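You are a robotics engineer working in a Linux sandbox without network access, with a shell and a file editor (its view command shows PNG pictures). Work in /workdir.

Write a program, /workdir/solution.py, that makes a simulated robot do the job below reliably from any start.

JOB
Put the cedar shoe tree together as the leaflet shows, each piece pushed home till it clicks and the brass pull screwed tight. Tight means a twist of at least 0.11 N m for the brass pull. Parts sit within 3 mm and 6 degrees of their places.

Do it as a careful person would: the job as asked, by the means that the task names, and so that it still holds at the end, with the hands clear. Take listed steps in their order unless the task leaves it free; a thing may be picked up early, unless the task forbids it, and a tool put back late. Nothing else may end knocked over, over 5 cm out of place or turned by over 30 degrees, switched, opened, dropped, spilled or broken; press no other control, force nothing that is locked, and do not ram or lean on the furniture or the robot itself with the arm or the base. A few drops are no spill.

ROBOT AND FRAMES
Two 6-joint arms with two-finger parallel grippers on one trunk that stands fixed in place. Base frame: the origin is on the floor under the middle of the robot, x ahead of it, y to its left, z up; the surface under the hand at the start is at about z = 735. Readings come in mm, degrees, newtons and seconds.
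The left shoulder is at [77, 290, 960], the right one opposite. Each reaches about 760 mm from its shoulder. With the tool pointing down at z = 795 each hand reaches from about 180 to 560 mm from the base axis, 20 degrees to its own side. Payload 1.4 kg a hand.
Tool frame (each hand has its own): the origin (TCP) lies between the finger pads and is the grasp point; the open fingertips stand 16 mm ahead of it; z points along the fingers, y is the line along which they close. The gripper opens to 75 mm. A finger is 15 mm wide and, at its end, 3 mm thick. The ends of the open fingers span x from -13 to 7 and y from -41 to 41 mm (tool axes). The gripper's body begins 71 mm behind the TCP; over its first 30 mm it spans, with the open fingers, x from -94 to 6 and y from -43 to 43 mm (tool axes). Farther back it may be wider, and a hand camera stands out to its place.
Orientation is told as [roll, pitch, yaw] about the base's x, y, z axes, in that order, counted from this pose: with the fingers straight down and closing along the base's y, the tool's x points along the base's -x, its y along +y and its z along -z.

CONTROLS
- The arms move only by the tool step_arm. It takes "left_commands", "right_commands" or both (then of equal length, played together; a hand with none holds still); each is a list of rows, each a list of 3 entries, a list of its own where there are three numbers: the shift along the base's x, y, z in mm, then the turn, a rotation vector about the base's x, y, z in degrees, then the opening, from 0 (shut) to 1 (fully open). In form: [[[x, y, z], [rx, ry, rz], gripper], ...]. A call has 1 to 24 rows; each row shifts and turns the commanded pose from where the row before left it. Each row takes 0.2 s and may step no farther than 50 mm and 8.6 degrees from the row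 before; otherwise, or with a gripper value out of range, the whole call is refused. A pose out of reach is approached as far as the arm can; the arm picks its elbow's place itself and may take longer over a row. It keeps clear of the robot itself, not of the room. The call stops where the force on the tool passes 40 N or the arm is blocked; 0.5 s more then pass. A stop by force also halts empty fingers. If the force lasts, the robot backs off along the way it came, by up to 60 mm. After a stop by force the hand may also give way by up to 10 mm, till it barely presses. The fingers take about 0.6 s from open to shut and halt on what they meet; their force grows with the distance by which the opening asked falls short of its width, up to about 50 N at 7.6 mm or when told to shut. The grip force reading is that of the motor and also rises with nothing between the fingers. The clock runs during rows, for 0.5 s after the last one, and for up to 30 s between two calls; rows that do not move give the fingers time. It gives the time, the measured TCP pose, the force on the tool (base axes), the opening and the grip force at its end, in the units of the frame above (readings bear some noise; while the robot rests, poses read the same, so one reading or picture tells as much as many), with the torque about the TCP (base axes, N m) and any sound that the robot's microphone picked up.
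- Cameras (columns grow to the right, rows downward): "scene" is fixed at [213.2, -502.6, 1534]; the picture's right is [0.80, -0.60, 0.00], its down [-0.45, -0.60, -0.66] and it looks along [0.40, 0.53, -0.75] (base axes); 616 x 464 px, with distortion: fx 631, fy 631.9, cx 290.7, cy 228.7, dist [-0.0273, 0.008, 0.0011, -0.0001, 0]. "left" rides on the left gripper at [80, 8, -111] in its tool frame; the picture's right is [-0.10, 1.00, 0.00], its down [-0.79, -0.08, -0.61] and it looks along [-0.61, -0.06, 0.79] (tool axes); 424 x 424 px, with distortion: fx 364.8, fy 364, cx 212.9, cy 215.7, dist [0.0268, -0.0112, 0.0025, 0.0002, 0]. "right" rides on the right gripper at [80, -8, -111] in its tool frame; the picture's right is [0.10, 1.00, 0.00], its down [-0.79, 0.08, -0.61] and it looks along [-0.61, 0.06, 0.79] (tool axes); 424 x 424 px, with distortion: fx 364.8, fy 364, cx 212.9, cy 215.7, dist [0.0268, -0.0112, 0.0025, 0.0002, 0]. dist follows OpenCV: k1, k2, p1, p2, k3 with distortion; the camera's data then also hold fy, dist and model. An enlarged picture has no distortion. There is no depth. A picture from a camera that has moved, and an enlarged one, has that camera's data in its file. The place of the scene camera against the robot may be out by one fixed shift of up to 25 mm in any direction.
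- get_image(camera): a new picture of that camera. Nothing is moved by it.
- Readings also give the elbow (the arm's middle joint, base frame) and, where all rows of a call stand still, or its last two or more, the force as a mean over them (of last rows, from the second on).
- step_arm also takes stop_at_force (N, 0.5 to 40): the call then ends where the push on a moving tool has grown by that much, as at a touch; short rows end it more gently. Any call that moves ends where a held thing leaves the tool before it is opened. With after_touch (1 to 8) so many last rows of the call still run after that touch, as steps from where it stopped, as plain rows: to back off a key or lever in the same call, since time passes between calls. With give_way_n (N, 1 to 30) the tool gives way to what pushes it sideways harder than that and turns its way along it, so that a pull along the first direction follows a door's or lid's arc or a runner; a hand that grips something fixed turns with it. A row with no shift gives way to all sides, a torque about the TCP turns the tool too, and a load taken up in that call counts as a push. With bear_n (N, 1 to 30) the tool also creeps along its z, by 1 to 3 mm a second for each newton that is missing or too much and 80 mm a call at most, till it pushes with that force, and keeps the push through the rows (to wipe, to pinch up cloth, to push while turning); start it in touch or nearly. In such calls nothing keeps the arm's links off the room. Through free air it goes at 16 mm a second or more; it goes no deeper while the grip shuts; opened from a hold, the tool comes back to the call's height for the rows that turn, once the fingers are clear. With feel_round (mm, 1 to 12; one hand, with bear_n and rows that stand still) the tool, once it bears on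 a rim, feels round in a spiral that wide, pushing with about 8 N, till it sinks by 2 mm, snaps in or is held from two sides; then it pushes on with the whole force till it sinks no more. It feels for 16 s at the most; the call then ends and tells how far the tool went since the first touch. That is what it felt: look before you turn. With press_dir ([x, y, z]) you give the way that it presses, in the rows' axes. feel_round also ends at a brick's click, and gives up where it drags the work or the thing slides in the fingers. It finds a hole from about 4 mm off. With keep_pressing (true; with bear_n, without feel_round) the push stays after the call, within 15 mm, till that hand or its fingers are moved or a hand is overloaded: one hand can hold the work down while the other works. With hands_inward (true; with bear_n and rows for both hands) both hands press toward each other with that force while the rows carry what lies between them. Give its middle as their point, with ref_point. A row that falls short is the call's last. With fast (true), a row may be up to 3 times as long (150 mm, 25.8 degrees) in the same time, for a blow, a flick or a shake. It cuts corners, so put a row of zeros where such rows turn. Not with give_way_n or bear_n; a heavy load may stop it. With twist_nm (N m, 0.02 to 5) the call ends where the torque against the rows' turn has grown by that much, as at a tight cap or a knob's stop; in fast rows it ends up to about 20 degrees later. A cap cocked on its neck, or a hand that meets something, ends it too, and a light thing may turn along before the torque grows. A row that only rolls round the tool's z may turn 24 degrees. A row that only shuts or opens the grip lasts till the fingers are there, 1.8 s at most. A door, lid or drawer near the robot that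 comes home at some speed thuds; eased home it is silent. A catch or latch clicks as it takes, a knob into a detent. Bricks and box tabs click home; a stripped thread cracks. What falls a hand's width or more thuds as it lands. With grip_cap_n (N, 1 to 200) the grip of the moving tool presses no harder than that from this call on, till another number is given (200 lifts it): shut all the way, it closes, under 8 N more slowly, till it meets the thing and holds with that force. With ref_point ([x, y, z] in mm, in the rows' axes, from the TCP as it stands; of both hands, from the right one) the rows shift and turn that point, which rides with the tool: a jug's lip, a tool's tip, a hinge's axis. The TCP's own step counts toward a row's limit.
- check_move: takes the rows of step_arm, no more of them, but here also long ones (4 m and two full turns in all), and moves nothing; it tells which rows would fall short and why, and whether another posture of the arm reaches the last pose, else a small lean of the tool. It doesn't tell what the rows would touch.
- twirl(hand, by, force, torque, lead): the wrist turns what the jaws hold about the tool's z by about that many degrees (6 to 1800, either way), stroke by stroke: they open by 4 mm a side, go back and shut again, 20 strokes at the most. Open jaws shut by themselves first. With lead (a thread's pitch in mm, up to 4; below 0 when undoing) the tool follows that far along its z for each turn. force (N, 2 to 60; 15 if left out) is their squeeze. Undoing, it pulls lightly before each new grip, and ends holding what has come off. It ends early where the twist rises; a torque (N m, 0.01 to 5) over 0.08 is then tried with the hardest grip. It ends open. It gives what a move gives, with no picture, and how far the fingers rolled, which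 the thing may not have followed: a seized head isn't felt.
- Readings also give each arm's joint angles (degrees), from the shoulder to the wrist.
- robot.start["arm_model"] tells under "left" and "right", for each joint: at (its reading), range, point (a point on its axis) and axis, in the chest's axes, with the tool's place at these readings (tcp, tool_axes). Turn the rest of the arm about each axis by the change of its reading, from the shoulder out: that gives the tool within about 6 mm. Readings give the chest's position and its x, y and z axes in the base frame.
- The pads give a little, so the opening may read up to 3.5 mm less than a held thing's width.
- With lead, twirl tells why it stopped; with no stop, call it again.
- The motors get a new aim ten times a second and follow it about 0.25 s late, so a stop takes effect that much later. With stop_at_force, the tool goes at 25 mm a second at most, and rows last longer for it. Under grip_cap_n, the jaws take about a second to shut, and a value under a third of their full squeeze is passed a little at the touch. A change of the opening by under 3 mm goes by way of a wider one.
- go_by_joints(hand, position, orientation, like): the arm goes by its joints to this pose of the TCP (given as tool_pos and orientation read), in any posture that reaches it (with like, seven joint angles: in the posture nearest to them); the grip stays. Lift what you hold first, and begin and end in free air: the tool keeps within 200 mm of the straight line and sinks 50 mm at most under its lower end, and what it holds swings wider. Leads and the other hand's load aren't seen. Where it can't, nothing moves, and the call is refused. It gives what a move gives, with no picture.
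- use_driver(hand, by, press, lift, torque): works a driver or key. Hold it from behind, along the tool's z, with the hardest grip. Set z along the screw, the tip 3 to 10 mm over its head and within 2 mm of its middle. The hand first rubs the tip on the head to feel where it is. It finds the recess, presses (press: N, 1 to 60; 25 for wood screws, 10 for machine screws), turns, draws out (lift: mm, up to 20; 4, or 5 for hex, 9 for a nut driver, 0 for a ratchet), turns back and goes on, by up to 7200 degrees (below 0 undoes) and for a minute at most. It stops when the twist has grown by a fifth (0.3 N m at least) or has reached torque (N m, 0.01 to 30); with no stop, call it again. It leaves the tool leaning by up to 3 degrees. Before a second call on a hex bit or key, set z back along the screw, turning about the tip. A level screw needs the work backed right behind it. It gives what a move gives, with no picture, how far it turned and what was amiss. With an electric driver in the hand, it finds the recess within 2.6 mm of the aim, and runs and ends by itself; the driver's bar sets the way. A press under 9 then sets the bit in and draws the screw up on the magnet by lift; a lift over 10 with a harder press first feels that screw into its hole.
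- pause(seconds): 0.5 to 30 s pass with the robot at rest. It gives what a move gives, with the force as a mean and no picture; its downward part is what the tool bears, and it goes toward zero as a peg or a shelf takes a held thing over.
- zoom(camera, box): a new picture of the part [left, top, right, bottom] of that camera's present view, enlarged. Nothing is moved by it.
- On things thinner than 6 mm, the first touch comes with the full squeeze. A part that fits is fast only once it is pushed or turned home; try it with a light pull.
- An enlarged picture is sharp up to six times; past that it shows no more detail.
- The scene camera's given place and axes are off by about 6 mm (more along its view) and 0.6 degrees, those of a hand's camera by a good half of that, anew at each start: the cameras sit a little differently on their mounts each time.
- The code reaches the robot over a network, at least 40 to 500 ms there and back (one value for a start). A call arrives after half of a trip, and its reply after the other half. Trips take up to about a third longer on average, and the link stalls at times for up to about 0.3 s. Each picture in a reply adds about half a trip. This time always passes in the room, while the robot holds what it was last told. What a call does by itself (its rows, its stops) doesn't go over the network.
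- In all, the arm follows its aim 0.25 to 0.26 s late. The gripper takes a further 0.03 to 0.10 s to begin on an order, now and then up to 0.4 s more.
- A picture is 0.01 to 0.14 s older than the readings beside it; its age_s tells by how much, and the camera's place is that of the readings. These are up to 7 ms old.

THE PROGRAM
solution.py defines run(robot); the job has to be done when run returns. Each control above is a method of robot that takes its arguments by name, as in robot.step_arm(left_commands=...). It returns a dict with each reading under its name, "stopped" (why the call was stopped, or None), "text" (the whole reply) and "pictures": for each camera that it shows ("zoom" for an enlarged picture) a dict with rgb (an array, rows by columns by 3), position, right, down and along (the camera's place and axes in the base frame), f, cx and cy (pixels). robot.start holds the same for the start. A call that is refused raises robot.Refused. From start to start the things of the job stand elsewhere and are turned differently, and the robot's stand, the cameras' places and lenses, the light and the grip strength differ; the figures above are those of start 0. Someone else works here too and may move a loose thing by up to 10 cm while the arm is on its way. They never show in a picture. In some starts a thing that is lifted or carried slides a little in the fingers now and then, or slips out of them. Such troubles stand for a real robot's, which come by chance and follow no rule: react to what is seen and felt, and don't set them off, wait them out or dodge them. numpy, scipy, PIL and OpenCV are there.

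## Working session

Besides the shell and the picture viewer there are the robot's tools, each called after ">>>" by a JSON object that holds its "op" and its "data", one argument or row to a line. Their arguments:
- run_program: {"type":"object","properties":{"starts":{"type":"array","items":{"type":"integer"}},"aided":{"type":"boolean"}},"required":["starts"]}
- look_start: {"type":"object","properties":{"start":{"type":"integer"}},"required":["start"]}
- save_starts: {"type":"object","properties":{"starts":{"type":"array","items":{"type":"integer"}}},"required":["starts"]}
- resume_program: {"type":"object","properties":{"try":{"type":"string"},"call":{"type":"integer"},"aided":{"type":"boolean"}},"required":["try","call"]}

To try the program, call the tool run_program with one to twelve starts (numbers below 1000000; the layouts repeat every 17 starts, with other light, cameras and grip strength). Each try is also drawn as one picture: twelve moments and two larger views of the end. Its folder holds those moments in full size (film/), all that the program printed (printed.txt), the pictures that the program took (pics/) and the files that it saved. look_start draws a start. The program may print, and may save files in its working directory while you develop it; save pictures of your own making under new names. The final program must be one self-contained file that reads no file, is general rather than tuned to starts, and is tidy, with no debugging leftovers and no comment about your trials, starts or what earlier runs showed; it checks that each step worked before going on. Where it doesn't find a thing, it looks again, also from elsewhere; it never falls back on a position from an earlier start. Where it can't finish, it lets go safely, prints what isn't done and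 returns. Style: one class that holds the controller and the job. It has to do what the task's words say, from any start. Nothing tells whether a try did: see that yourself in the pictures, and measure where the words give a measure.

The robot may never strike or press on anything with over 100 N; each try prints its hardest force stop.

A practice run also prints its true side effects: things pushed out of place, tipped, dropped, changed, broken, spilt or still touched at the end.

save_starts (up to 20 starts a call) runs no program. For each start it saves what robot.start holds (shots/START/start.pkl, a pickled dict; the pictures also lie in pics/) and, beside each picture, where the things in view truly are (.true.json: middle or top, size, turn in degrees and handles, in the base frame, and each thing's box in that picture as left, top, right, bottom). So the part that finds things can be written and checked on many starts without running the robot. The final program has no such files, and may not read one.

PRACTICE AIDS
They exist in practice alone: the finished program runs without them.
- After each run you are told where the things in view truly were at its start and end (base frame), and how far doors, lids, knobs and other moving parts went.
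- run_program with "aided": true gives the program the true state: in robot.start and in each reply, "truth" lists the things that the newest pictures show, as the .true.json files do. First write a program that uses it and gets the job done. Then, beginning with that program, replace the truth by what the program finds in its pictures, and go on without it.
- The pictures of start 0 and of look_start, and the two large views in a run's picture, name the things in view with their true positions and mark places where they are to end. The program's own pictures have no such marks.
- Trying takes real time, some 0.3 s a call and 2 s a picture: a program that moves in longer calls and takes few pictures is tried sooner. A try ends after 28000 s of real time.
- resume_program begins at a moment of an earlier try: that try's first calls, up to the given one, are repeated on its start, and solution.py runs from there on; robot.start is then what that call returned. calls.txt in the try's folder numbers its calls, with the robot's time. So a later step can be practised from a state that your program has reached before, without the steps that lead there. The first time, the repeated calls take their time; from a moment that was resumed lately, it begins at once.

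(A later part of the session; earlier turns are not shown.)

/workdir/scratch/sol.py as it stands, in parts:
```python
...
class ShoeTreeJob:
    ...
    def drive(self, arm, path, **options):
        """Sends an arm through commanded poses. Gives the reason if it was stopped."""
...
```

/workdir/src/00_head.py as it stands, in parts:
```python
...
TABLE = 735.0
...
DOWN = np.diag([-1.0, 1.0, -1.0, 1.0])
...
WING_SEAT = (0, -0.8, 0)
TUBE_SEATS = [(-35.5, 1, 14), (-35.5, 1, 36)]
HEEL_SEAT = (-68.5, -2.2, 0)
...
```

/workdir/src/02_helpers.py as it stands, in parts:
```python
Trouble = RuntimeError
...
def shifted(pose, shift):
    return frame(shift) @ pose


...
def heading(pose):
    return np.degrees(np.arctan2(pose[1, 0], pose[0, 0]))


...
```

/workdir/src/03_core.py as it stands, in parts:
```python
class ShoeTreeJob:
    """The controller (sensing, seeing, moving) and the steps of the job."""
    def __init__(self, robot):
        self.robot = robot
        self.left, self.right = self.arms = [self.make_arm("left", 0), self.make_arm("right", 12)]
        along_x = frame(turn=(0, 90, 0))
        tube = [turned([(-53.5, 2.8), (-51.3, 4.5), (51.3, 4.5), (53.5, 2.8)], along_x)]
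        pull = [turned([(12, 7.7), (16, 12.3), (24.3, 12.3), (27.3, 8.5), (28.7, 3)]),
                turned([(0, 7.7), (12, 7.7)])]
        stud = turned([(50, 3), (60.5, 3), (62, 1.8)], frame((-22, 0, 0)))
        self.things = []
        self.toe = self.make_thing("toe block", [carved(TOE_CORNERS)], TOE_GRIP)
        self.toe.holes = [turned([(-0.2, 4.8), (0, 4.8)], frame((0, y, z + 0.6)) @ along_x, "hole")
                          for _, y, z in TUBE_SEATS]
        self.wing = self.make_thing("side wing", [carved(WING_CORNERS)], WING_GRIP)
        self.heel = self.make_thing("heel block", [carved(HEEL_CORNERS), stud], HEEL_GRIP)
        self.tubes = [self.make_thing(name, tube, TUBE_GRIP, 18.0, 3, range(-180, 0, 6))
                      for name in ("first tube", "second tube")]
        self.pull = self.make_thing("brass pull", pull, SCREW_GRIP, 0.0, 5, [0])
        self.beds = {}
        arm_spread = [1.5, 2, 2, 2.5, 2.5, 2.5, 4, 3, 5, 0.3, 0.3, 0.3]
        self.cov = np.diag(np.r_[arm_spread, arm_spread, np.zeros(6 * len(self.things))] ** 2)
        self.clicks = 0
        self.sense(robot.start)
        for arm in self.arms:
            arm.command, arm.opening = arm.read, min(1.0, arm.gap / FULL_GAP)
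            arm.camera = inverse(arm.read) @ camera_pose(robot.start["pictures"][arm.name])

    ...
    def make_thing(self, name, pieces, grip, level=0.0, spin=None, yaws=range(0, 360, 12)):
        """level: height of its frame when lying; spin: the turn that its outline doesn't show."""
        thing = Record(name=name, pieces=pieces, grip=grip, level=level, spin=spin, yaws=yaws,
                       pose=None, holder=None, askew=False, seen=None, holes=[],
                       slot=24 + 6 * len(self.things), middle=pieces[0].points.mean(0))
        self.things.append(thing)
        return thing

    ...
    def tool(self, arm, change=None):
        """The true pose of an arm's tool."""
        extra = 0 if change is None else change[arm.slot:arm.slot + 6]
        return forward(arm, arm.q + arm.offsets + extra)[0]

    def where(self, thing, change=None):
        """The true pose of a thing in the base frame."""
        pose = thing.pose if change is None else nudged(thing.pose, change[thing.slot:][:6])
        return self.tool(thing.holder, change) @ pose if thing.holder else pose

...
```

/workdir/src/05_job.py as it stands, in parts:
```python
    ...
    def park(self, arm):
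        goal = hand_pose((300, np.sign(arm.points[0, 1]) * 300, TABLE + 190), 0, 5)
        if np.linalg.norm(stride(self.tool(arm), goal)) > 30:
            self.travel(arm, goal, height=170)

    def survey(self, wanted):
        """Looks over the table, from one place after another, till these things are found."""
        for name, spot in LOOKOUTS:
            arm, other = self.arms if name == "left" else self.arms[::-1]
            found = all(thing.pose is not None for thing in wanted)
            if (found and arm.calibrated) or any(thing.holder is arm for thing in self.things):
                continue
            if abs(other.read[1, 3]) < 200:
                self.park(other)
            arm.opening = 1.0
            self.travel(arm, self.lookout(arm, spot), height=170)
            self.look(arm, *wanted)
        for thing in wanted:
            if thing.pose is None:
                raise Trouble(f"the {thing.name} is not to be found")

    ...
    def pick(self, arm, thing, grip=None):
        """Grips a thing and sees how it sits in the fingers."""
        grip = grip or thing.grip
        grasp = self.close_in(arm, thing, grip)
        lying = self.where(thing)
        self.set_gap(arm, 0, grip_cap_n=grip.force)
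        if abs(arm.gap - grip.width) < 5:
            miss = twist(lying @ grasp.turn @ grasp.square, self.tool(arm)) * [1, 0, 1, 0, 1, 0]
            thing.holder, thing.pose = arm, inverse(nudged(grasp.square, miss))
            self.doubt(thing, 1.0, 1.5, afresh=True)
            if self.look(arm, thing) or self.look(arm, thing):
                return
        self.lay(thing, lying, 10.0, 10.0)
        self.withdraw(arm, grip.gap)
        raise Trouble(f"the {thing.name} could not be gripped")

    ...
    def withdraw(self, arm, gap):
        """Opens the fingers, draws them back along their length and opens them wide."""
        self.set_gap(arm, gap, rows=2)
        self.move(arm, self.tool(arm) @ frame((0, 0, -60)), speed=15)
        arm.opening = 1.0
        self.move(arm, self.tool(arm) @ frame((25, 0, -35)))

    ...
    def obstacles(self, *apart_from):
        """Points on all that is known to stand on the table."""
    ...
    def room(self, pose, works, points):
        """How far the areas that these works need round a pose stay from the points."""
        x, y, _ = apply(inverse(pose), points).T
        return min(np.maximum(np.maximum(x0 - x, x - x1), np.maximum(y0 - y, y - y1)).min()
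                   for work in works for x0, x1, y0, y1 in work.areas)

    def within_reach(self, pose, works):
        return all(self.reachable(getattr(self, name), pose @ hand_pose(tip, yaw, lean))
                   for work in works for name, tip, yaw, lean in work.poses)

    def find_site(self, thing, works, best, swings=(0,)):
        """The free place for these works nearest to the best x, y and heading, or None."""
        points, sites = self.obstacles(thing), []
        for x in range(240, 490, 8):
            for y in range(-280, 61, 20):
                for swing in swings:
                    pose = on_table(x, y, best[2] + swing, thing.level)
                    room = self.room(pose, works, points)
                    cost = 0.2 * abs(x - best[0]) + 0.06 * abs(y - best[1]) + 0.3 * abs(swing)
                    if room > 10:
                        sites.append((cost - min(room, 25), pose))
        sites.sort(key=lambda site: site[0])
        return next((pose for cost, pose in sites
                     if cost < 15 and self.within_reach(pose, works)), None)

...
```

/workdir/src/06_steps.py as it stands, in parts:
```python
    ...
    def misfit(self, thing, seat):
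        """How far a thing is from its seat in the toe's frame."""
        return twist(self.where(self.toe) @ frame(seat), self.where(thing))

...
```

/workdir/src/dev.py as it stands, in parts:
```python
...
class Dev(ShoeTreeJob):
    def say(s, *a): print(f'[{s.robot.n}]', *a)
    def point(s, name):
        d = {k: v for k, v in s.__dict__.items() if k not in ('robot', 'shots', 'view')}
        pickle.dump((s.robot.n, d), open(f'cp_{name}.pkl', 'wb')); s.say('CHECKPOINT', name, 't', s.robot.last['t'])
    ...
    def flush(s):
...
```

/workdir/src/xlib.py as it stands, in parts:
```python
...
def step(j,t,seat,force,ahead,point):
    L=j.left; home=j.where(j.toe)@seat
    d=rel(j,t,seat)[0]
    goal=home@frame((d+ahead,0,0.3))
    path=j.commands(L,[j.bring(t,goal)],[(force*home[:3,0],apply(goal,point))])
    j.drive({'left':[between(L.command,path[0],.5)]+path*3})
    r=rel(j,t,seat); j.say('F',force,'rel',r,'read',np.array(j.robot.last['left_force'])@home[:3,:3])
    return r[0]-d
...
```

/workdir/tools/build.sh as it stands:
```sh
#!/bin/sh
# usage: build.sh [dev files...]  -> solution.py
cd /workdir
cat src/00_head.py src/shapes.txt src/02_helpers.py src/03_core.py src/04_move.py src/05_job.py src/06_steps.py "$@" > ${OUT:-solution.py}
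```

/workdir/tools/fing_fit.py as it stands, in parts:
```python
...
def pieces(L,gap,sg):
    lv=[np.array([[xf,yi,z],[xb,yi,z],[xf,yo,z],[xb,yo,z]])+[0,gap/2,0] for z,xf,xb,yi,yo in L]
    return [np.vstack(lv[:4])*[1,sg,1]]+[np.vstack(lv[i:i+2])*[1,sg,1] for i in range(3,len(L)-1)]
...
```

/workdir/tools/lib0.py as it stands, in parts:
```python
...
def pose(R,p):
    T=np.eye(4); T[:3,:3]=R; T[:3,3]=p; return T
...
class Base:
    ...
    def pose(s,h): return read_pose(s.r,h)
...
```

```bash
cd /workdir; cat src/06_steps.py; cat src/dev.py
```

```text
    # ---- The job

    def misfit(self, thing, seat):
        """How far a thing is from its seat in the toe's frame."""
        return twist(self.where(self.toe) @ frame(seat), self.where(thing))

    def seat_pose(self, seat, offset=(0, 0, 0)):
        return self.where(self.toe) @ frame(np.add(seat, offset))

    def attach(self, thing, seat):
        """Notes that a thing has become part of the toe."""
        self.toe.pieces = self.toe.pieces + [placed(part, frame(seat)) for part in thing.pieces]
        self.things = [other for other in self.things if other is not thing]

    def wing_on_pins(self, out):
        miss = self.misfit(self.wing, WING_SEAT)
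        return abs(miss[0]) < 3 and -out < miss[1] < 3 and abs(miss[5]) < 5

    def offer_wing(self):
        """Stands the wing just before the tips of its pins."""
        arm, toe, wing = self.right, self.toe, self.wing
        self.pick(arm, wing)
        self.carry(wing, self.seat_pose(WING_SEAT, (0, -24, 0)))
        for offset in (0, -26, 45), (0, -23, 8), (0, -16.5, 2.5):
            before = self.where(toe)
            self.bring(wing, self.seat_pose(WING_SEAT, offset), speed=12, corrections=2)
            self.see(arm, wing, toe)
            if np.linalg.norm(twist(before, self.where(toe))) > 15:
                raise Trouble("the toe block has been moved")
        self.bring(wing, self.seat_pose(WING_SEAT, (0, -16.5, 1.5)), speed=8, corrections=3)
        self.bring(wing, self.seat_pose(WING_SEAT, (0, -16.5, -1)), speed=8, free=False)
        self.lay(wing, self.where(wing))
        self.set_gap(arm, arm.gap + 6, rows=3)
        self.move(arm, shifted(self.tool(arm), (0, 0, 55)), speed=12)
        self.see(arm, wing, toe)

    def slide_wing(self):
        """Slides the wing onto its pins with the side of the shut fingers."""
        arm = self.right
        arm.opening = 0.0

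        def beside(y, z):
            return self.where(self.toe) @ hand_pose((42, y, z), 180, 20)

        self.move(arm, beside(-66, 55), beside(-66, 5), speed=12, corrections=1)
        for y in -51, -45, -42:
            self.move(arm, beside(y, 5), speed=2, free=False)
            self.doubt(self.wing, 4.0, 2.0)
            self.doubt(self.toe, 2.0, 2.0)
            self.look(arm, self.wing, self.toe)
            if self.wing_on_pins(3):
                break
        self.move(arm, beside(-54, 5), beside(-54, 60), speed=15)

    def fit_wing(self):
        arm, toe, wing = self.right, self.toe, self.wing
        if not self.wing_on_pins(6):
            self.stage(wing, WING_WORK)
            self.offer_wing()
            if not self.wing_on_pins(22):
                raise Trouble("the side wing does not face its pins")
            self.slide_wing()
            if not self.wing_on_pins(6):
                raise Trouble("the side wing does not go onto its pins")
        clicks = self.clicks
        self.close_in(arm, toe, PAIR_GRIP)
        for force in 12, 30, 50:
            if self.clicks == clicks:
                self.set_gap(arm, 0, rows=3, grip_cap_n=force)
        self.doubt(toe, 2.0, 2.0)
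        self.doubt(wing, 2.0, 2.0)
        self.withdraw(arm, FULL_GAP)
        self.see(arm, toe, wing)
        if not (self.clicks > self.fitted and self.wing_on_pins(3)):
            raise Trouble("the side wing does not click")
        self.attach(wing, WING_SEAT)
        toe.grip = PAIR_GRIP

    def steady(self):
        """Holds the toe down on the table with the right hand's fingertips."""
        arm, before = self.right, self.where(self.toe)
        grasp = self.close_in(arm, self.toe, STEADY_GRIP)
        toe = self.where(self.toe)
        goal = shifted(toe @ grasp.pose, (0, 0, -8))
        loads = [(toe[:3, :3] @ [-0.12, 0, -1] * force, apply(goal, (0, 0, 12)))
                 for force in (0, 1, 4, 8, 13, 13, 13)]
        self.drive(arm, self.commands(arm, [goal] * len(loads), loads))
        self.doubt(self.toe, 1.5, 1.0)
        if np.linalg.norm(twist(before, toe)) > 30:
            raise Trouble("the toe block has been moved")

    def let_toe_go(self):
        self.move(self.right, shifted(self.tool(self.right), (0, 0, 45)), speed=15)
        self.doubt(self.toe, 1.5, 1.0)
        self.park(self.right)

    def thrust(self, thing, seat, ahead, force):
        """Moves a held thing on along its line and pushes. Gives how far it has yet to go."""
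        arm = thing.holder
        goal = self.seat_pose(seat, (self.misfit(thing, seat)[0] + ahead, 0, 0.3))
        load = goal[:3, 0] * force, apply(goal, thing.middle * [0, 1, 1])
        path = self.commands(arm, [goal @ inverse(thing.pose)], [load])
        stopped = self.drive(arm, [between(arm.command, path[0], 0.5)] + path * 3)
        if stopped:
            raise Trouble(stopped)
        return -self.misfit(thing, seat)[0]

    def push_home(self, thing, seat):
        """Pushes harder wherever the thing sticks. True once it has clicked in its seat."""
        force, clicks, short = 0.0, self.clicks, -self.misfit(thing, seat)[0]
        while self.clicks == clicks and short > -8 and force < (5 if short > 12 else 11):
            before, short = short, self.thrust(thing, seat, 4.0, force)
            if self.clicks == clicks and before - short < 1.5:
                force += 1.5
        if self.clicks > clicks:
            short = self.thrust(thing, seat, 0.0, min(force + 3, 8))
        self.thrust(thing, seat, 0.0, 0.0)
        return self.clicks > clicks and short < 6

    def fit_from_behind(self, thing, seat):
        """Pushes a tube or the heel home while the other hand holds the toe."""
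        arm, toe = self.left, self.toe
        self.stage(thing, REAR_WORK)
        self.pick(arm, thing)
        self.carry(thing, self.seat_pose(seat, (-SOCKET - 45, 0, 0)))
        self.steady()
        for lift in 0.5, -1.0, 2.0:
            for back, height in (22, 3.0), (5, lift):
                goal = self.seat_pose(seat, (-SOCKET - back, 0, height))
                self.bring(thing, goal, speed=12, corrections=1 + (back < 10))
                self.see(arm, thing, *[toe] * (back > 10))
            if self.push_home(thing, seat):
                self.attach(thing, seat)
                self.withdraw(arm, arm.gap + 16)
                self.let_toe_go()
                return
            self.bring(thing, self.seat_pose(seat, (-SOCKET - 10, 0, 0.5)), speed=4, free=False)
            self.doubt(toe, 3.0, 2.0)
        raise Trouble(f"the {thing.name} does not go home")

    def over_stud(self, height, yaw):
        """A pose on the stud's axis, this high above the heel."""
        return frame(self.seat_pose(PULL_SEAT, (0, 0, height))[:3, 3], (0, 0, yaw))

    def pull_height(self):
        """Sees how high the pull, standing free on the stud, is above the heel."""
        arm, pull = self.left, self.pull
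        pull.holder, pull.pose = None, self.over_stud(3, 0)
        self.doubt(pull, 3.0, 0.0, afresh=True)
        self.doubt(self.toe, 1.0, 1.0)
        self.see(arm, self.toe, pull)
        middle = apply(pull.pose, pull.middle)
        ray = middle - self.camera(Record(arm=arm))[:3, 3]
        off_axis = middle[:2] - self.over_stud(0, 0)[:2, 3]
        return 3 - ray[2] * (off_axis @ ray[:2]) / (ray[:2] @ ray[:2])

    def swing(self, first, last, height, press=0.0, **options):
        """Turns the left hand about the stud, its fingertips this high above the heel."""
        arm = self.left
        yaws = np.linspace(first, last, 2 + int(abs(last - first) / 8))[1:]
        poses = [self.over_stud(height, yaw) @ hand_pose((0, 0, 0), 0) for yaw in yaws]
        loads = [(np.array([0, 0, -press * (2 < count < len(poses))]), pose[:3, 3])
                 for count, pose in enumerate(poses, 1)]
        path = self.commands(arm, poses, loads)
        return self.drive(arm, path + path[-1:] * 2, **options)

    def start_pull(self, first, last):
        """Sets the pull on the stud and gives it its first turn."""
        arm, pull = self.left, self.pull
        if self.plan_grasp(arm, pull, SCREW_GRIP) is None:
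            self.pick(self.right, pull, FETCH_GRIP)
            site = self.find_site(pull, [HANDOVER], (400, 0, 0))
            if site is None:
                raise Trouble("there is no room to hand the pull over")
            self.put_down(pull, site @ frame(turn=(0, 0, 20)))
        self.pick(arm, pull)
        self.carry(pull, self.over_stud(12, first))
        self.steady()
        for _ in range(3):
            for height in 26, 16:
                self.bring(pull, self.over_stud(height, first), speed=10, corrections=2)
                self.see(arm, pull, self.toe)
            self.bring(pull, self.over_stud(13.5, first), speed=5, corrections=3)
            self.bring(pull, self.over_stud(3, first), speed=2, free=False)
            self.see(arm, pull, self.toe)
            miss = self.misfit(pull, PULL_SEAT)
            if miss[2] < 8 and np.hypot(*miss[:2]) < 2.5:
                tips = apply(self.tool(arm), (0, 0, 16))[2] - self.over_stud(0, 0)[2, 3]
                self.swing(first, last, tips, press=2.0)
                return
        raise Trouble("the brass pull does not go onto its stud")

    def tighten(self, first):
        """Turns the pull on in small steps. True once the twist shows that it is tight."""
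        arm, twists = self.left, [0.0]
        for yaw in np.arange(first, first - 45, -3.0):
            self.swing(yaw, yaw - 3, 9)
            twists.append(arm.twist)
            if min(twists[-2:]) > TIGHT:
                return True
        return np.mean(twists[-4:]) > 0.8 * TIGHT

    def fit_pull(self):
        arm, pull = self.left, self.pull
        self.stage(pull, REAR_WORK)
        yaws = [yaw for yaw in range(-120, 51, 10)
                if self.reachable(arm, self.over_stud(9, yaw) @ hand_pose((0, 0, 0), 0))]
        first, last = max(yaws), min(yaws)
        self.start_pull(first, last)
        seated = False
        for _ in range(45):
            self.set_gap(arm, 35)
            self.swing(heading(self.tool(arm) @ DOWN), first, 9)
            height = self.pull_height()
            self.swing(first, first, 9)
            self.set_gap(arm, 0, grip_cap_n=45 if seated else 20)
            if not seated:
                seated = bool(self.swing(first, last, 9, press=1.5 * (height > 4), twist_nm=0.1))
            elif self.tighten(first):
                break
            else:
                seated = False
        else:
            raise Trouble("the brass pull does not come tight")
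        self.withdraw(arm, 40)
        if self.pull_height() > 3:
            raise Trouble("the brass pull is tight but not down")
        self.attach(pull, PULL_SEAT)
        self.let_toe_go()

    def recover(self):
        """Frees both hands after a mishap and takes them out of the way."""
        for thing in self.things:
            arm = thing.holder
            if arm and arm.gap < thing.grip.width - 6:
                thing.holder = thing.pose = None
        for arm in self.arms[::-1]:
            held = [thing for thing in self.things if thing.holder is arm]
            for thing in held:
                self.set_aside(thing)
            if self.tool(arm)[2, 3] < TABLE + 110:
                self.withdraw(arm, arm.gap + 10)
            self.park(arm)
        for thing in self.things:
            if thing.pose is not None and thing.seen is False:
                thing.pose = None

    def set_aside(self, thing):
        raise Trouble("todo")

    def run(self):
        steps = [(self.wing, self.fit_wing)]
        steps += [(tube, partial(self.fit_from_behind, tube, seat))
                  for tube, seat in zip(self.tubes, TUBE_SEATS)]
        steps += [(self.heel, partial(self.fit_from_behind, self.heel, HEEL_SEAT)),
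                  (self.pull, self.fit_pull)]
        self.survey(self.things)
        for part, step in steps:
            self.fitted = self.clicks
            for _ in range(4):
                try:
                    self.survey([self.toe, part])
                    step()
                    break
                except Trouble as trouble:
                    print(f"Trouble with the {part.name}: {trouble}.")
                    self.recover()
            else:
                return
        self.park(self.left)


# ======== development harness (not part of the final program)
import pickle, os, sys, time, traceback, copy
np.set_printoptions(suppress=True, linewidth=200, precision=1)
TRUE = {'cedar toe block': ('toe', 78.3, (58, 13, 26)), 'cedar side wing': ('wing', -40.7, (51, -27.4, 24)),
        'cedar heel block': ('heel', -113.5, (-31.4, 1.4, 25))}
class Proxy:
    Refused = None
    def __init__(s, robot, n=0):
        s.r = robot; s.start = robot.start; s.n = n; s.Refused = robot.Refused; s.truth = {}; s.log = []; s.last = robot.start
    def __getattr__(s, name):
        f = getattr(s.r, name)
        def call(**kw):
            out = f(**kw); s.n += 1
            if 't' in out: s.last = out
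            s.any = out
            for t in out.get('truth') or []: s.truth[t['name']] = t
            lines = [l for l in out.get('text', '').split('\n') if not l.startswith(('t:', 'left_', 'right_', 'chest', 'left joints', 'right joints', 'Picture', 'picture'))]
            if name not in ('get_image', 'zoom') and (lines or out['stopped']): print(f'  [{s.n}] {name}:', ' | '.join(lines)[:400], out['stopped'] or '')
            s.log.append((name, kw, {k: v for k, v in out.items() if k != 'pictures'}))
            return out
        return call
class Dev(ShoeTreeJob):
    def say(s, *a): print(f'[{s.robot.n}]', *a)
    def point(s, name):
        d = {k: v for k, v in s.__dict__.items() if k not in ('robot', 'shots', 'view')}
        pickle.dump((s.robot.n, d), open(f'cp_{name}.pkl', 'wb')); s.say('CHECKPOINT', name, 't', s.robot.last['t'])
    def picture(s, arm, *a, **k):
        s.flush(); before = pickle.dumps({k: v for k, v in s.__dict__.items() if k not in ('robot', 'shots', 'view')})
        v = super().picture(arm, *a, **k); r = s.robot.any
        pic = list(r['pictures'].values())[0]
        s.view = (v, pic['rgb'], s.robot.n); v.notes = []
        pickle.dump((before, r), open(f'v{s.robot.n:03d}.pkl', 'wb'))
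        return v
    def sense(s, reply):
        s.flush(); return super().sense(reply)
    def flush(s):
        if getattr(s, 'view', None) is None: return
        v, rgb, n = s.view; s.view = None
        im = np.ascontiguousarray(rgb[..., ::-1])
        for t in s.things + [None]:
            if t is not None and t.pose is None: continue
            for part in (t.pieces if t else v.grippers[v.arm.name][:2]):
                P, _ = outline(v, part, s.seen_from(v, t), 7)
                for p in project(v, P):
                    if abs(p).max() < 2000: cv2.circle(im, tuple(np.round(p * 4).astype(int).tolist()), 2, (0, 255, 0) if t else (255, 255, 0), -1, cv2.LINE_AA, 2)
        cv2.putText(im, f'{n} {v.arm.name}', (4, 14), 0, 0.5, (255, 0, 0), 1, cv2.LINE_AA)
        cv2.imwrite(f'o{n:03d}.jpg', im)
    def fit(s, view, thing, *a, **k):
        f = super().fit(view, thing, *a, **k); view.lastfit = f; view.notes.append(round(float(f.quality),2)); return f
    def track(s, view, thing, *a, **k):
        view.notes=[]; old = s.seen_from(view, thing); r = super().track(view, thing, *a, **k); f = view.lastfit
        if r is not None or getattr(thing,'holder',None): s.say(f'track {view.arm.name} {thing.name if thing else "fingers"}{" held" if thing and thing.holder else ""}: {r} q={view.notes} shown={f.shown:.2f} n={f.count}', twist(old, s.seen_from(view, thing)) if r else '', s.versus(thing) if r else '')
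        return r
    def detect(s, view, thing, *a, **k):
        r = super().detect(view, thing, *a, **k)
        if r or thing.pose is not None: s.say(f'detect {view.arm.name} {thing.name}: {r}', (s.where(thing)[:3, 3], round(heading(s.where(thing)))) if r else '', s.versus(thing) if r else '')
        return r
    def versus(s, thing):
        if thing is None: return ''
        for k, (n, dy, c) in TRUE.items():
            if getattr(s, n) is thing and k in s.robot.truth:
                t = s.robot.truth[k]; W = s.where(thing)
                return f"vs truth {apply(W, c) - t['centre']} "
        return ''
    def move(s, arm, *goals, **k):
        r = super().move(arm, *goals, **k)
        if s.__dict__.get('said') != s.robot.n: s.said = s.robot.n; s.say(f'move {arm.name} to {goals[-1][:3, 3]} miss {stride(goals[-1], s.tool(arm))}')
        return r
    def set_gap(s, arm, gap, **k):
        super().set_gap(arm, gap, **k); s.say(f'gap {arm.name} {gap} -> {arm.gap} force {s.robot.last[arm.name + "_grip_force"]}')
    def scene(s, spot=None, half=70):
        p = s.robot.get_image(camera='scene')['pictures']['scene'] if not hasattr(s, 'scenecam') else s.scenecam
        s.scenecam = {k: v for k, v in p.items() if k != 'rgb'}
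        if spot is not None:
            d = np.subtract(spot, p['position']); z = d @ p['along']; u = p['cx'] + p['f'] * (d @ p['right']) / z; v = p['cy'] + p['f'] * (d @ p['down']) / z
            u = int(np.clip(u, half, 616 - half)); v = int(np.clip(v, half * .75 + 1, 463 - half * .75))
            im = s.robot.zoom(camera='scene', box=[u - half, int(v - half * .75), u + half, int(v + half * .75)])['pictures']['zoom']['rgb']
            cv2.imwrite(f'o{s.robot.n:03d}.jpg', im[..., ::-1])
def boot(robot, path=None):
    if path is None: return Dev(Proxy(robot))
    n, d = pickle.load(open(path, 'rb')); job = Dev.__new__(Dev); job.__dict__.update(d); job.robot = Proxy(robot, n)
    return job
def run(robot):
    job = boot(robot, globals().get('RESUME'))
    try: experiment(job)
    except Exception: traceback.print_exc(file=sys.stdout)
    job.flush(); pickle.dump(job.robot.log, open('log.pkl', 'wb')); job.point('end')
def refresh(job):
    new = ShoeTreeJob(Proxy(type('R', (), dict(start=pickle.load(open('/workdir/shots/2/start.pkl', 'rb')), Refused=None))))
    for t in job.things:
        n = [o for o in new.things if o.name == t.name][0]
        for k, v in n.__dict__.items():
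            if k not in ('pose', 'holder'): setattr(t, k, v)
```

View /workdir/start0/pics/000_scene.png

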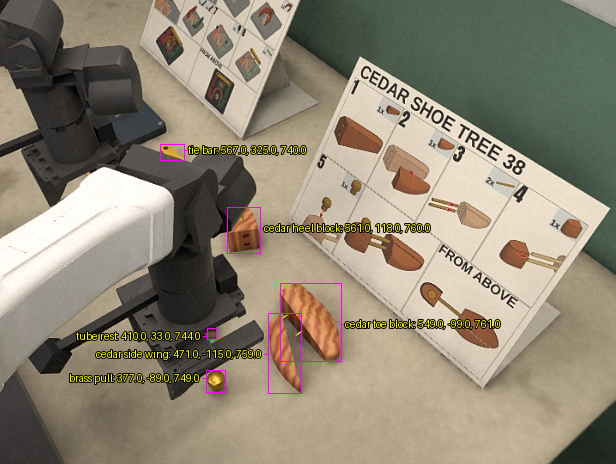

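```bash
cd /workdir; cat scratch/t13.py; cat scratch/t10.py; cat tools/show.sh; cat tools/offline.py; cat scratch/t2.py | head -40; ls runs; cat src/shapes.txt | head -40
```

```text
__import__('sys').path.insert(0,'tools'); __import__('sys').path.insert(0,'scratch')
import io,contextlib
with contextlib.redirect_stdout(io.StringIO()): from t2 import *
for s in range(17):
    P=truth(s); j=ShoeTreeJob(Fake(pickle.load(open(f'shots/{s}/start.pkl','rb'))))
    j.toe.pose,j.wing.pose,j.heel.pose,j.pull.pose=P['toe'],P['wing'],P['heel'],on_table(*P['pull'][:2,3],0)
    for t,y in zip(j.tubes,(20,-20)):
        R=P['rest']; R=R if heading(R)<0 else R@frame(turn=(0,0,180)); t.pose=R@frame((0,y,18)); j.beds[t.name]=apply(t.pose,BED)
    t0=time.time(); f=lambda p:None if p is None else (int(p[0,3]),int(p[1,3]),round(heading(p)))
    g=lambda a,t,gr:(lambda G:None if G is None else np.round(twist(G.square,inverse(G.turn)@G.pose)[3:]).astype(int).tolist()+[round(heading(G.turn))])(j.plan_grasp(a,t,gr))
    print(s,'toe',g(j.right,j.toe,TOE_GRIP),'wing',g(j.right,j.wing,WING_GRIP),'tubes',[g(j.left,t,TUBE_GRIP) for t in j.tubes],'heel',g(j.left,j.heel,HEEL_GRIP),'pull',g(j.right,j.pull,FETCH_GRIP),g(j.left,j.pull,SCREW_GRIP))
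    sw=(0,-8,8,-16,16); here=j.staged(j.wing,WING_WORK)
    a=j.find_site(j.toe,[WING_WORK,REAR_WORK],(304,-80,-90),sw); b=c=None
    if a is None: b=j.find_site(j.toe,[WING_WORK],(304,-80,-90),sw); j.wing.pose=None; c=j.find_site(j.toe,[REAR_WORK],(304,-80,-90),sw)
    site=a if a is not None else c
    h=None
    if site is not None:
        j.toe.pose=site; j.attach(j.wing,WING_SEAT); j.attach(j.heel,HEEL_SEAT); [j.attach(t,q) for t,q in zip(j.tubes,TUBE_SEATS)]; h=j.find_site(j.pull,[HANDOVER],(400,0,0))
        yaws=[yaw for yaw in range(-120,51,10) if j.reachable(j.left,j.over_stud(9,yaw)@hand_pose((0,0,0),0))]
    print('     in place',here,'both',f(a),'wing',f(b),'rear',f(c),'handover',f(h),(min(yaws),max(yaws),len(yaws)),round(time.time()-t0,1))
__import__('sys').path.insert(0,'tools'); __import__('sys').path.insert(0,'scratch')
from t2 import *
ims=[]; names={}
for s in range(17):
    T={}
    for c in('scene','left','right'):
        for t in json.load(open(f'shots/{s}/pics/000_{c}.true.json'))['things']: T[(t['name'],tuple(t.get('centre',t.get('top'))))]=t
    im=np.full((330,560,3),255,np.uint8); k=.55
    P=lambda p:(int((480-p[1])*k),int((760-p[0])*k))
    for v in range(200,800,100): cv2.line(im,P((v,-600)),P((v,600)),(220,220,220))
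    for v in range(-500,500,100): cv2.line(im,P((0,v)),P((900,v)),(220,220,220) if v else (150,150,150))
    for (n,_),t in T.items():
        c=t['centre']; sz=t['size']; names.setdefault(n,[]).append(c[2]+sz[2]/2-735)
        if 'cedar' in n: continue
        pts=apply(on_table(c[0],c[1],t['yaw']),[[a*sz[0]/2,b*sz[1]/2,0] for a,b in((1,1),(1,-1),(-1,-1),(-1,1))])
        col=(0,160,200) if 'brass' in n else (0,150,0) if 'rest' in n else (200,0,0) if 'leaflet' in n else (0,0,255) if c[2]+sz[2]/2-735>35 else (120,120,120)
        cv2.polylines(im,[np.array([P(p) for p in pts])],True,col,2 if 'pull' in n else 1)
    G=truth(s)
    for n in 'toe','wing','heel':
        pts=apply(G[n],getattr(job,n).pieces[0].points); cv2.fillPoly(im,[cv2.convexHull(np.array([P(p) for p in pts]))],(60,100,180))
        cv2.line(im,P(G[n][:3,3]),P(apply(G[n],[40,0,0])),(0,0,0))
    cv2.putText(im,str(s),(5,320),0,.8,(0,0,0),2); cv2.rectangle(im,(0,0),(559,329),(0,0,0)); ims.append(im)
ims.append(ims[0]*0)
cv2.imwrite('scratch/a.png',np.vstack([np.hstack(ims[i:i+3]) for i in range(0,18,3)]))
for n,v in names.items(): print(n,len(v),max(v))
#!/bin/sh
# show.sh rundir first last cols width
cd /workdir; f=""; for i in $1/o*.jpg; do n=$(basename $i .jpg | tr -d o); if [ $(expr $n + 0) -ge ${2:-0} ] && [ $(expr $n + 0) -le ${3:-9999} ]; then f="$f $i"; fi; done
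python3 tools/mont.py scratch/a.png ${4:-4} ${5:-424} $f
import sys,pickle,json,time,importlib.util,subprocess,os
import numpy as np,cv2
sys.path.insert(0,'tools'); from mont import montage
np.set_printoptions(suppress=True,linewidth=200,precision=1)
subprocess.run('tools/build.sh',env=dict(os.environ,OUT='scratch/sol.py'),check=True)
sys.path.insert(0,'scratch'); import sol; from sol import *
class Fake:
    def __init__(s,st): s.start=st; s.reply=st
    def get_image(s,camera): return s.reply
def draw(job,view,rgb,things,k=1):
    im=cv2.resize(np.ascontiguousarray(rgb[...,::-1]),None,fx=k,fy=k)
    for t in things:
        if t is not None and t.pose is None: continue
        pieces=t.pieces if t else view.grippers[view.arm.name][:2]
        for part in pieces:
            P,n=outline(view,part,job.seen_from(view,t),4)
            for p in project(view,P):
                if abs(p).max()<2000: cv2.circle(im,tuple(np.round(((p+.5)*k-.5)*4).astype(int)),3,(0,255,0) if t else (255,255,0),-1,cv2.LINE_AA,2)
    return im
def replay(path):
    before,r=pickle.load(open(path,'rb')); job=ShoeTreeJob.__new__(ShoeTreeJob); job.__dict__.update(pickle.loads(before))
    refresh(job); job.robot=Fake(r); name=list(r['pictures'])[0]; arm=getattr(job,name); view=job.picture(arm)
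    return job,view,r['pictures'][name]['rgb']

def refresh(job):
    new=ShoeTreeJob(Fake(pickle.load(open('shots/2/start.pkl','rb'))))
    for t in job.things:
        n=[o for o in new.things if o.name==t.name][0]
        merged=len(t.pieces)>1 and t.name=='toe block'
        for k,v in n.__dict__.items():
            if k not in('pose','holder') : setattr(t,k,v)
        if merged: t.pieces=t.pieces+new.wing.pieces
__import__('sys').path.insert(0,'tools')
from offline import *
st=pickle.load(open('shots/6/start.pkl','rb')); job=ShoeTreeJob(Fake(st))
arm=job.right
for q in([0,40,120,30,90,0],[0,60,60,80,90,0],[0,70,40,88,90,0],[0,80,20,88,90,0],[0,40,120,30,90,50],[-30,40,120,30,90,0]):
    T=forward(arm,np.array(q,float))[0]; print(q,T[:3,3],T[:3,2],heading(T@DOWN))
def truth(s):
    T={}
    for c in('scene','left','right'):
        for t in json.load(open(f'shots/{s}/pics/000_{c}.true.json'))['things']: T[t['name']]=t
    P={}
    for n,k,dy,c in(('toe','cedar toe block',78.3,(58,13,0)),('wing','cedar side wing',-40.7,(51,-27.4,0)),('heel','cedar heel block',-113.5,(-31.4,1.4,0)),('rest','tube rest',0,(0,0,0)),('pull','brass pull',0,(0,0,0))):
        t=T[k]; P[n]=on_table(*t['centre'][:2],t['yaw']+dy)@frame(-np.array(c))
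    return P
if __name__=='__main__':
  for s in range(17):
    P=truth(s); out=[]
    for n,arm,tip,yaw,leans in(('toe',job.right,(37,11.5,6),180,(25,)),('wing',job.right,(33,-28.5,15),180,(20,)),('heel',job.left,(-25,0,12),0,(25,)),('rest',job.left,(-10,20,9),0,(25,)),('rest',job.left,(-10,-20,9),0,(25,))):
        ok=[]
        for lean in leans:
            for roll in sorted(range(-30,31,3),key=abs):
                G=P[n]@hand_pose(tip,yaw,lean,roll)
                if job.reachable(arm,G) and job.reachable(arm,G@frame((25,0,-95))): ok.append((lean,roll)); break
        out.append(f'{n} {ok}')
    print(s,*out)
002_start1
003_start0
003_start2
004_start6
005_start1
005_start13
005_start14
005_start2
005_start6
005_start7
005_start8
005_start9
006_start6
007_start6
008_start2
009_start2
010_start2
011_start2
012_start2
013_start2
014_start2
015_start2
016_start2
017_start2
018_start2
019_start2
020_start2
021_start2
022_start2
023_start2
TOE_CORNERS = """
0,23.7,0 0,-15,0 0,26.1,31.1 0,25.7,36.4 0,-15,51.9 0,10.5,52 15.8,3.2,52.2 30.9,35,0 26.4,1.1,49.2
42.6,37.8,0 35.2,36.3,13.4 44.2,36.6,18.6 35.5,35.8,19.6 46.6,38.3,12.5 55.7,38.1,0 57.7,37.4,12.5
56.5,35,18 59.9,-15,33.5 69.8,35.1,0 70.9,34.3,12.3 70.6,30.9,17.8 82.5,30.5,0 84.1,29.2,12.3
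84.5,24.3,19.1 93.9,24.7,0 102.4,19.3,0 96.3,22.9,12.7 102.7,-15,18.5 97,17.5,19.5 95.4,-15,22
96.6,3.7,25.9 109.5,13.6,0 113.5,3.9,0 114.7,-5.6,0 107.1,-15,0 114.7,-7.8,5.2 106.7,-15,10.5
111,-11.3,11.7 113,10.2,12.9 105.7,16.4,14.3 106.2,-15,14.7 111.7,-10,16.1 114.3,5.1,18.3
107.4,11,19.2 112.6,-6,19.3 112.9,-0.8,20.6 106.7,2.1,22.9 117.9,-2.2,5.1 117.7,4.3,7.5
115.8,-5.4,16 117.5,-0.5,16.6"""
WING_CORNERS = """
0,-35.2,0 0,-16,0 0,-35.7,18.8 0,-34.3,30.1 0,-32.4,34.4 0,-16,48.6 12.5,-37.6,0 11.5,-16,45.7
23.5,-39.5,0 20.9,-39.4,13.4 18.1,-38.2,21 19.9,-35.3,29 23.3,-16,42.4 33,-40.7,0 30.4,-40.9,12.2
28,-39.8,18.9 29.2,-36.1,25.8 41.4,-40.7,0 39.5,-41.2,11.5 38.6,-39.9,17.3 38.8,-36,22.9 48.5,-40,0
49.1,-40,10.6 49.1,-38.4,15.8 48.9,-34.9,20.5 49.5,-16,34.6 56.4,-38.3,0 59.3,-37.4,9.8
59.1,-36,14.5 67.5,-35,0 69.6,-34.1,9.2 68.8,-33.4,13.5 68.9,-30.1,18.2 78.8,-30.7,0 79,-30.6,8.4
77.9,-30.2,12.7 78,-26.6,18 88.3,-26.1,0 93.7,-23,6.8 87.1,-26.9,7.5 86.5,-26.5,12.5
94.3,-22.3,12.7 93.3,-20.7,16.9 86.1,-23.4,17.7 90.7,-16,21.8 95.9,-21.8,0 100.6,-18.7,0
104.4,-16,0 104.2,-16,9.4 100.2,-18.6,11.9 103.6,-16,14 99.1,-18.4,15.6 101.4,-16,16.7
96.7,-16,19.5"""
HEEL_CORNERS = """
-57.3,6.8,0 -58.3,0,0 -57.1,-7.1,0 -57.8,8.7,8 -58.9,1.6,8 -58.6,-6.1,8 -55.9,-10.8,8 -55.1,12.3,28
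-57.7,6.2,28 -58.6,0.4,28 -58,-4.8,28 -56,-10.1,28 -55.8,6.3,39 -57.3,0,39 -55.5,-7.1,39
-49.9,17.3,0 -54.4,12.6,0 -53.6,-13.3,0 -48.3,-18.3,0 -46.9,20.1,8 -52.5,15.8,8 -52.8,-15.2,8
-46.3,-20.2,8 -45,21.3,17 -49.5,18.7,17 -53.6,14.9,17 -53.9,-14.3,17 -49,-18.7,17 -50.1,17.4,28
-51.3,-16.1,28 -49.5,15.9,39 -53.9,11.7,39 -52.1,-13.1,39 -49.2,-16.1,39 -45.5,16.4,50
-50.4,12.2,50 -53.3,7.1,50 -54.7,-0.1,50 -53.1,-7.5,50 -49.4,-12.8,50 -45,-16.3,50 -42.6,21.9,0
-42.1,-21.6,0 -35.5,-23.6,0 -38.2,23.9,8 -36.4,-24.1,8 -39.3,23.6,17 -44.7,-21.3,17 -39.5,-23.4,17
-36.4,24,28 -43.9,21.5,28 -43.8,-21.2,28 -35.1,-23.9,28 -36.1,22.8,39 -43.7,19.7,39 -45,-18.7,39
-37.6,-21.9,39 -40.1,19.2,50 -40.3,-18.6,50 -34.2,24.3,0 -25.9,-25.1,0 -27.2,26,8 -25.5,-25.7,8
-31.1,25.7,17 -30.6,-25.4,17 -27.2,25.4,28 -25,-25.3,28 -26.6,24,39 -26.1,-23.9,39 -33,21,50
-34.2,-20.3,50 -25.3,-21.6,50 -25,25.4,0 -18.8,26.5,17 -17,-26.7,17 -15.5,25.5,28 -23.8,22.1,50
-13.6,25.3,0 -13.6,-25.8,0 -14.3,26.2,8 -13.6,-26.5,8 -13.5,-25.9,28 -11.8,22.3,50 -13.5,-22.3,50
0,23.8,0 0,-26,0 0,24.4,8 0,-26.6,8 0,24.7,17 0,-26.9,17 0,24,28 0,-26.2,28 0,-24.7,39 0,21.4,50
0,-22.6,50"""
```

```bash
cd /workdir; python3 - <<'E'
import re
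p='src/06_steps.py'; s=open(p).read()
i=s.index('    def recover(self):')
s=s[:i]+'''    # ---- Mishaps, and the job as a whole

    def set_aside(self, thing):
        """Puts a held thing back where it was taken from or, failing that, on a free spot."""
        arm, grip, site = thing.holder, thing.grip, thing.origin
        corners = thing.pieces[0].points
        (x0, y0), (x1, y1) = corners[:, :2].min(0), corners[:, :2].max(0)
        work = Record(areas=[(x0 - 5, x1 + 5, y0 - 5, y1 + 5)],
                      poses=[(arm.name, grip.tip, grip.yaws[0], grip.leans[0])])
        if thing.level < 10 and self.room(site, [work], self.obstacles(thing)) < 0:
            site = self.find_site(thing, [work], (400, 0, heading(site)), (0, -20, 20))
        self.put_down(thing, thing.origin if site is None else site)

    def free_hand(self, arm):
        """Lets go of what a hand holds and takes the hand out of the way."""
        for thing in self.things:
            if thing.holder is arm:
                try:
                    self.set_aside(thing)
                except Trouble:
                    self.lower_blindly(thing)
        if self.tool(arm)[2, 3] < TABLE + 110:
            self.withdraw(arm, arm.gap + 10)
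        self.park(arm)

    def lower_blindly(self, thing):
        """Brings whatever may still be in the fingers down to the table, and forgets the thing."""
        arm = thing.holder
        if arm and arm.gap > thing.grip.width - 6:
            depth = max(self.where(thing)[2, 3] - TABLE, 0.0)
            self.drive(arm, [shifted(arm.command, (0, 0, -depth))], stop_at_force=12)
        thing.holder = thing.pose = None

    def recover(self):
        """Frees both hands after a mishap; what was not seen has to be found anew."""
        for arm in self.arms[::-1]:
            for _ in range(2):
                try:
                    self.free_hand(arm)
                    break
                except Trouble as trouble:
                    print(f"Trouble with the {arm.name} hand: {trouble}.")
        for thing in self.things:
            if thing.seen is False:
                thing.holder = thing.pose = None

    def attempt(self, part, step):
        """Tries a step till it has worked."""
        self.fitted = self.clicks
        for _ in range(5):
            try:
                self.survey([self.toe, part])
                step()
                return True
            except Trouble as trouble:
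                print(f"Trouble with the {part.name}: {trouble}.")
                self.recover()
        return False

    def run(self):
        steps = [(self.wing, self.fit_wing)]
        steps += [(tube, partial(self.fit_from_behind, tube, seat))
                  for tube, seat in zip(self.tubes, TUBE_SEATS)]
        steps += [(self.heel, partial(self.fit_from_behind, self.heel, HEEL_SEAT)),
                  (self.pull, self.fit_pull)]
        self.survey(self.things, strict=False)
        while steps and self.attempt(*steps[0]):
            steps.pop(0)
        self.recover()
        if steps:
            print("Not fitted:", ", ".join(part.name for part, _ in steps) + ".")
        else:
            print("The shoe tree is put together.")


def run(robot):
    ShoeTreeJob(robot).run()
'''
open(p,'w').write(s)

p='src/05_job.py'; s=open(p).read()
s=s.replace("def survey(self, wanted):","def survey(self, wanted, strict=True):")
s=s.replace("            if thing.pose is None:\n                raise Trouble(f\"the {thing.name} is not to be found\")","            if strict and thing.pose is None:\n                raise Trouble(f\"the {thing.name} is not to be found\")")
s=s.replace("        lying = self.where(thing)\n","        lying = self.where(thing)\n        thing.origin = lying @ grasp.turn\n")
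s=s.replace("range(-280, 61, 20)","range(-280, 141, 20)")
s=s.replace("""        return next((pose for cost, pose in sites
                     if cost < 15 and self.within_reach(pose, works)), None)""","""        return next((pose for _, pose in sites[:300] if self.within_reach(pose, works)), None)""")
open(p,'w').write(s)
p='src/03_core.py'; s=open(p).read()
s=s.replace("pose=None, holder=None, askew=False, seen=None, holes=[],","pose=None, origin=None, holder=None, askew=False, seen=None, holes=[],")
s=s.replace("        self.clicks = 0\n","        self.clicks = self.fitted = 0\n")
open(p,'w').write(s)
E
cat > src/xf.py <<'E'
class Dev2(Dev):
    def attempt(s, part, step):
        s.flush(); s.point(part.name.replace(' ', '_')); return super().attempt(part, step)
    def recover(s):
        s.say('RECOVER'); return super().recover()
    def pick(s, arm, thing, grip=None):
        s.say('PICK', arm.name, thing.name); return super().pick(arm, thing, grip)
    def put_down(s, thing, pose):
        s.say('PUT', thing.name, pose[:3, 3], round(heading(pose))); return super().put_down(thing, pose)
    def thrust(s, thing, seat, ahead, force):
        r = super().thrust(thing, seat, ahead, force); s.say(f'thrust {ahead} {force} -> {s.misfit(thing, seat)} F {s.robot.last["left_force"]}'); return r
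    def swing(s, first, last, height, press=0.0, **o):
        r = super().swing(first, last, height, press, **o); s.say(f'swing {first:.0f} {last:.0f} h {height:.1f} -> {heading(s.tool(s.left) @ DOWN):.0f} twist {s.left.twist} {r or ""}'); return r
    def pull_height(s):
        r = super().pull_height(); s.say(f'pull height {r:.1f}'); return r
    def wing_on_pins(s, out):
        s.say('wing misfit', s.misfit(s.wing, WING_SEAT)); return super().wing_on_pins(out)
def experiment(j):
    j.__class__ = Dev2
    j.run()
E
time python3 scratch/t13.py; tools/build.sh src/dev.py src/xf.py
```

```text
0 toe [0, 0, 0, 0] wing [0, 0, 0, 0] tubes [[0, 0, 0, 0], [0, 0, 0, 0]] heel [-4, 0, 1, 0] pull [0, 0, 0, 40] None
     in place True both (296, -80, -90) wing None rear None handover (400, 140, 0) (-120, 50, 18) 0.9
1 toe [0, 0, 0, 0] wing [0, 0, 0, 0] tubes [[0, 0, 0, 0], [0, 0, 0, 0]] heel [0, 0, 0, 0] pull [0, 0, 0, 0] None
     in place True both None wing (304, -120, -90) rear (264, -100, -82) handover (400, 100, 0) (-100, 50, 16) 0.9
2 toe [0, 0, 0, 0] wing [0, 0, 0, 0] tubes [[0, 0, 0, 0], [0, 0, 0, 0]] heel [0, 0, 0, 0] pull [0, 0, 0, 0] None
     in place True both (304, -80, -90) wing None rear None handover (400, 40, 0) (-120, 50, 18) 0.3
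3 toe [0, 0, 0, 0] wing [0, 0, 0, 0] tubes [[0, 0, 0, 0], [0, 0, 0, 0]] heel [0, 0, 0, 0] pull [0, 0, 0, 40] None
     in place False both (304, -100, -90) wing None rear None handover (400, 0, 0) (-120, 50, 18) 0.3
4 toe [0, 0, 0, 0] wing [0, 0, 0, 0] tubes [[-4, 0, 1, 0], [0, 0, 0, 0]] heel [0, 0, 0, 0] pull [0, 0, 0, 0] None
     in place True both (304, -80, -90) wing None rear None handover (400, 0, 0) (-120, 50, 18) 0.3
5 toe [0, 0, 0, 0] wing [0, 0, 0, 0] tubes [[0, 0, 0, 0], [0, 0, 0, 0]] heel [0, 0, 0, 0] pull [0, 0, 0, 0] None
     in place True both (304, -120, -74) wing None rear None handover (400, 120, 0) (-120, 50, 18) 0.3
6 toe [0, 0, 0, 0] wing [2, 0, 6, 0] tubes [[0, 0, 0, 0], [0, 0, 0, 0]] heel [0, 0, 0, 0] pull [0, 0, 0, 0] None
     in place True both (304, -120, -82) wing None rear None handover (400, 0, 0) (-120, 50, 18) 0.4
7 toe [4, 0, -1, 0] wing [4, 0, 11, 0] tubes [[0, 0, 0, 0], [0, 0, 0, 0]] heel [-2, 0, -6, 0] pull [0, 0, 0, 0] None
     in place False both (304, -80, -90) wing None rear None handover (400, 120, 0) (-120, 50, 18) 0.4
8 toe [4, 0, -1, 0] wing [2, 0, 6, 0] tubes [[-15, 0, 5, 0], [-8, 0, 3, 0]] heel [-8, 0, 2, 0] pull [0, 0, 0, 0] None
     in place False both (304, -80, -90) wing None rear None handover (400, 0, 0) (-120, 50, 18) 0.8
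9 toe [0, 0, 0, 0] wing [0, 0, 0, 0] tubes [[0, 0, 0, 0], [0, 0, 0, 0]] heel [0, 0, 0, 0] pull None [0, 0, 0, 0]
     in place True both (304, 40, -90) wing None rear None handover (400, -40, 0) (-120, 50, 18) 0.5
10 toe [0, 0, 0, 0] wing [0, 0, 0, 0] tubes [[0, 0, 0, 0], [0, 0, 0, 0]] heel [0, 0, 0, 0] pull [0, 0, 0, 0] None
     in place True both (304, 140, -82) wing None rear None handover (408, 60, 0) (-120, 50, 18) 0.3
11 toe [4, 0, -1, 0] wing [0, 0, 0, 0] tubes [[0, 0, 0, 0], [0, 0, 0, 0]] heel [0, 0, 0, 0] pull [0, 0, 0, 0] None
     in place False both (304, -80, -90) wing None rear None handover (392, 0, 0) (-120, 50, 18) 0.3
12 toe [0, 0, 0, 0] wing [0, 0, 0, 0] tubes [[0, 0, 0, 0], [0, 0, 0, 0]] heel [0, 0, 0, 0] pull [0, 0, 0, 40] None
     in place True both (304, -80, -90) wing None rear None handover (400, 0, 0) (-120, 50, 18) 0.3
13 toe [0, 0, 0, 0] wing [2, 0, 6, 0] tubes [[-4, 0, 1, 0], [0, 0, 0, 0]] heel [0, 0, 0, 0] pull [0, 0, 0, 0] None
     in place True both (304, -80, -90) wing None rear None handover (400, 0, 0) (-120, 50, 18) 0.4
14 toe [0, 0, 0, 0] wing [0, 0, 0, 0] tubes [[0, 0, 0, 0], [0, 0, 0, 0]] heel [0, 0, 0, 0] pull [0, 0, 0, 0] None
     in place True both (296, -80, -90) wing None rear None handover (400, 140, 0) (-120, 50, 18) 0.3
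15 toe [0, 0, 0, 0] wing [0, 0, 0, 0] tubes [[0, 0, 0, 0], [0, 0, 0, 0]] heel [-9, 0, -4, 0] pull [0, 0, 0, 0] None
     in place False both None wing (312, -140, -90) rear (256, -80, -82) handover (400, 80, 0) (-90, 50, 15) 1.1
16 toe [0, 0, 0, 0] wing [2, 0, 6, 0] tubes [[0, 0, 0, 0], [0, 0, 0, 0]] heel [0, 0, 0, 0] pull [0, 0, 0, 0] None
     in place True both (304, -100, -74) wing None rear None handover (400, 80, 0) (-120, 50, 18) 0.3
real	0m8.383s
user	0m8.553s
sys	0m0.026s
```

```bash
cd /workdir; python3 scratch/t10.py | tail -20
```

```text
[0, 40, 120, 30, 90, 0] [ 304.7 -300.1  723.4] [-0.2  0.  -1. ] -0.02260069494307398
[0, 60, 60, 80, 90, 0] [ 427.1 -300.2  810.6] [-0.3  0.  -0.9] -0.022542914536706357
[0, 70, 40, 88, 90, 0] [ 462.5 -300.2  807.9] [-0.3  0.  -1. ] -0.022557985687887916
[0, 80, 20, 88, 90, 0] [ 514.5 -300.2  790.5] [-0.1  0.  -1. ] -0.022607330152382515
[0, 40, 120, 30, 90, 50] [ 320.2 -266.3  720.6] [-0.2  0.  -1. ] -50.45365878313016
[-30, 40, 120, 30, 90, 0] [ 271.8 -422.5  723.4] [-0.2  0.1 -1. ] -30.022600694943073
cedar toe block 17 85.0
cedar side wing 17 36.5
brass tube 34 71.5
cedar heel block 17 54.5
brass pull 17 28.5
tube rest 17 18.0
pivot pin 30 44.0
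last pin 15 72.0
pin block 17 28.0
knurled nut 13 18.0
tie bar 17 10.0
height ring 14 12.0
shoe tree leaflet 2 265.5
clamp arm 1 26.5
```

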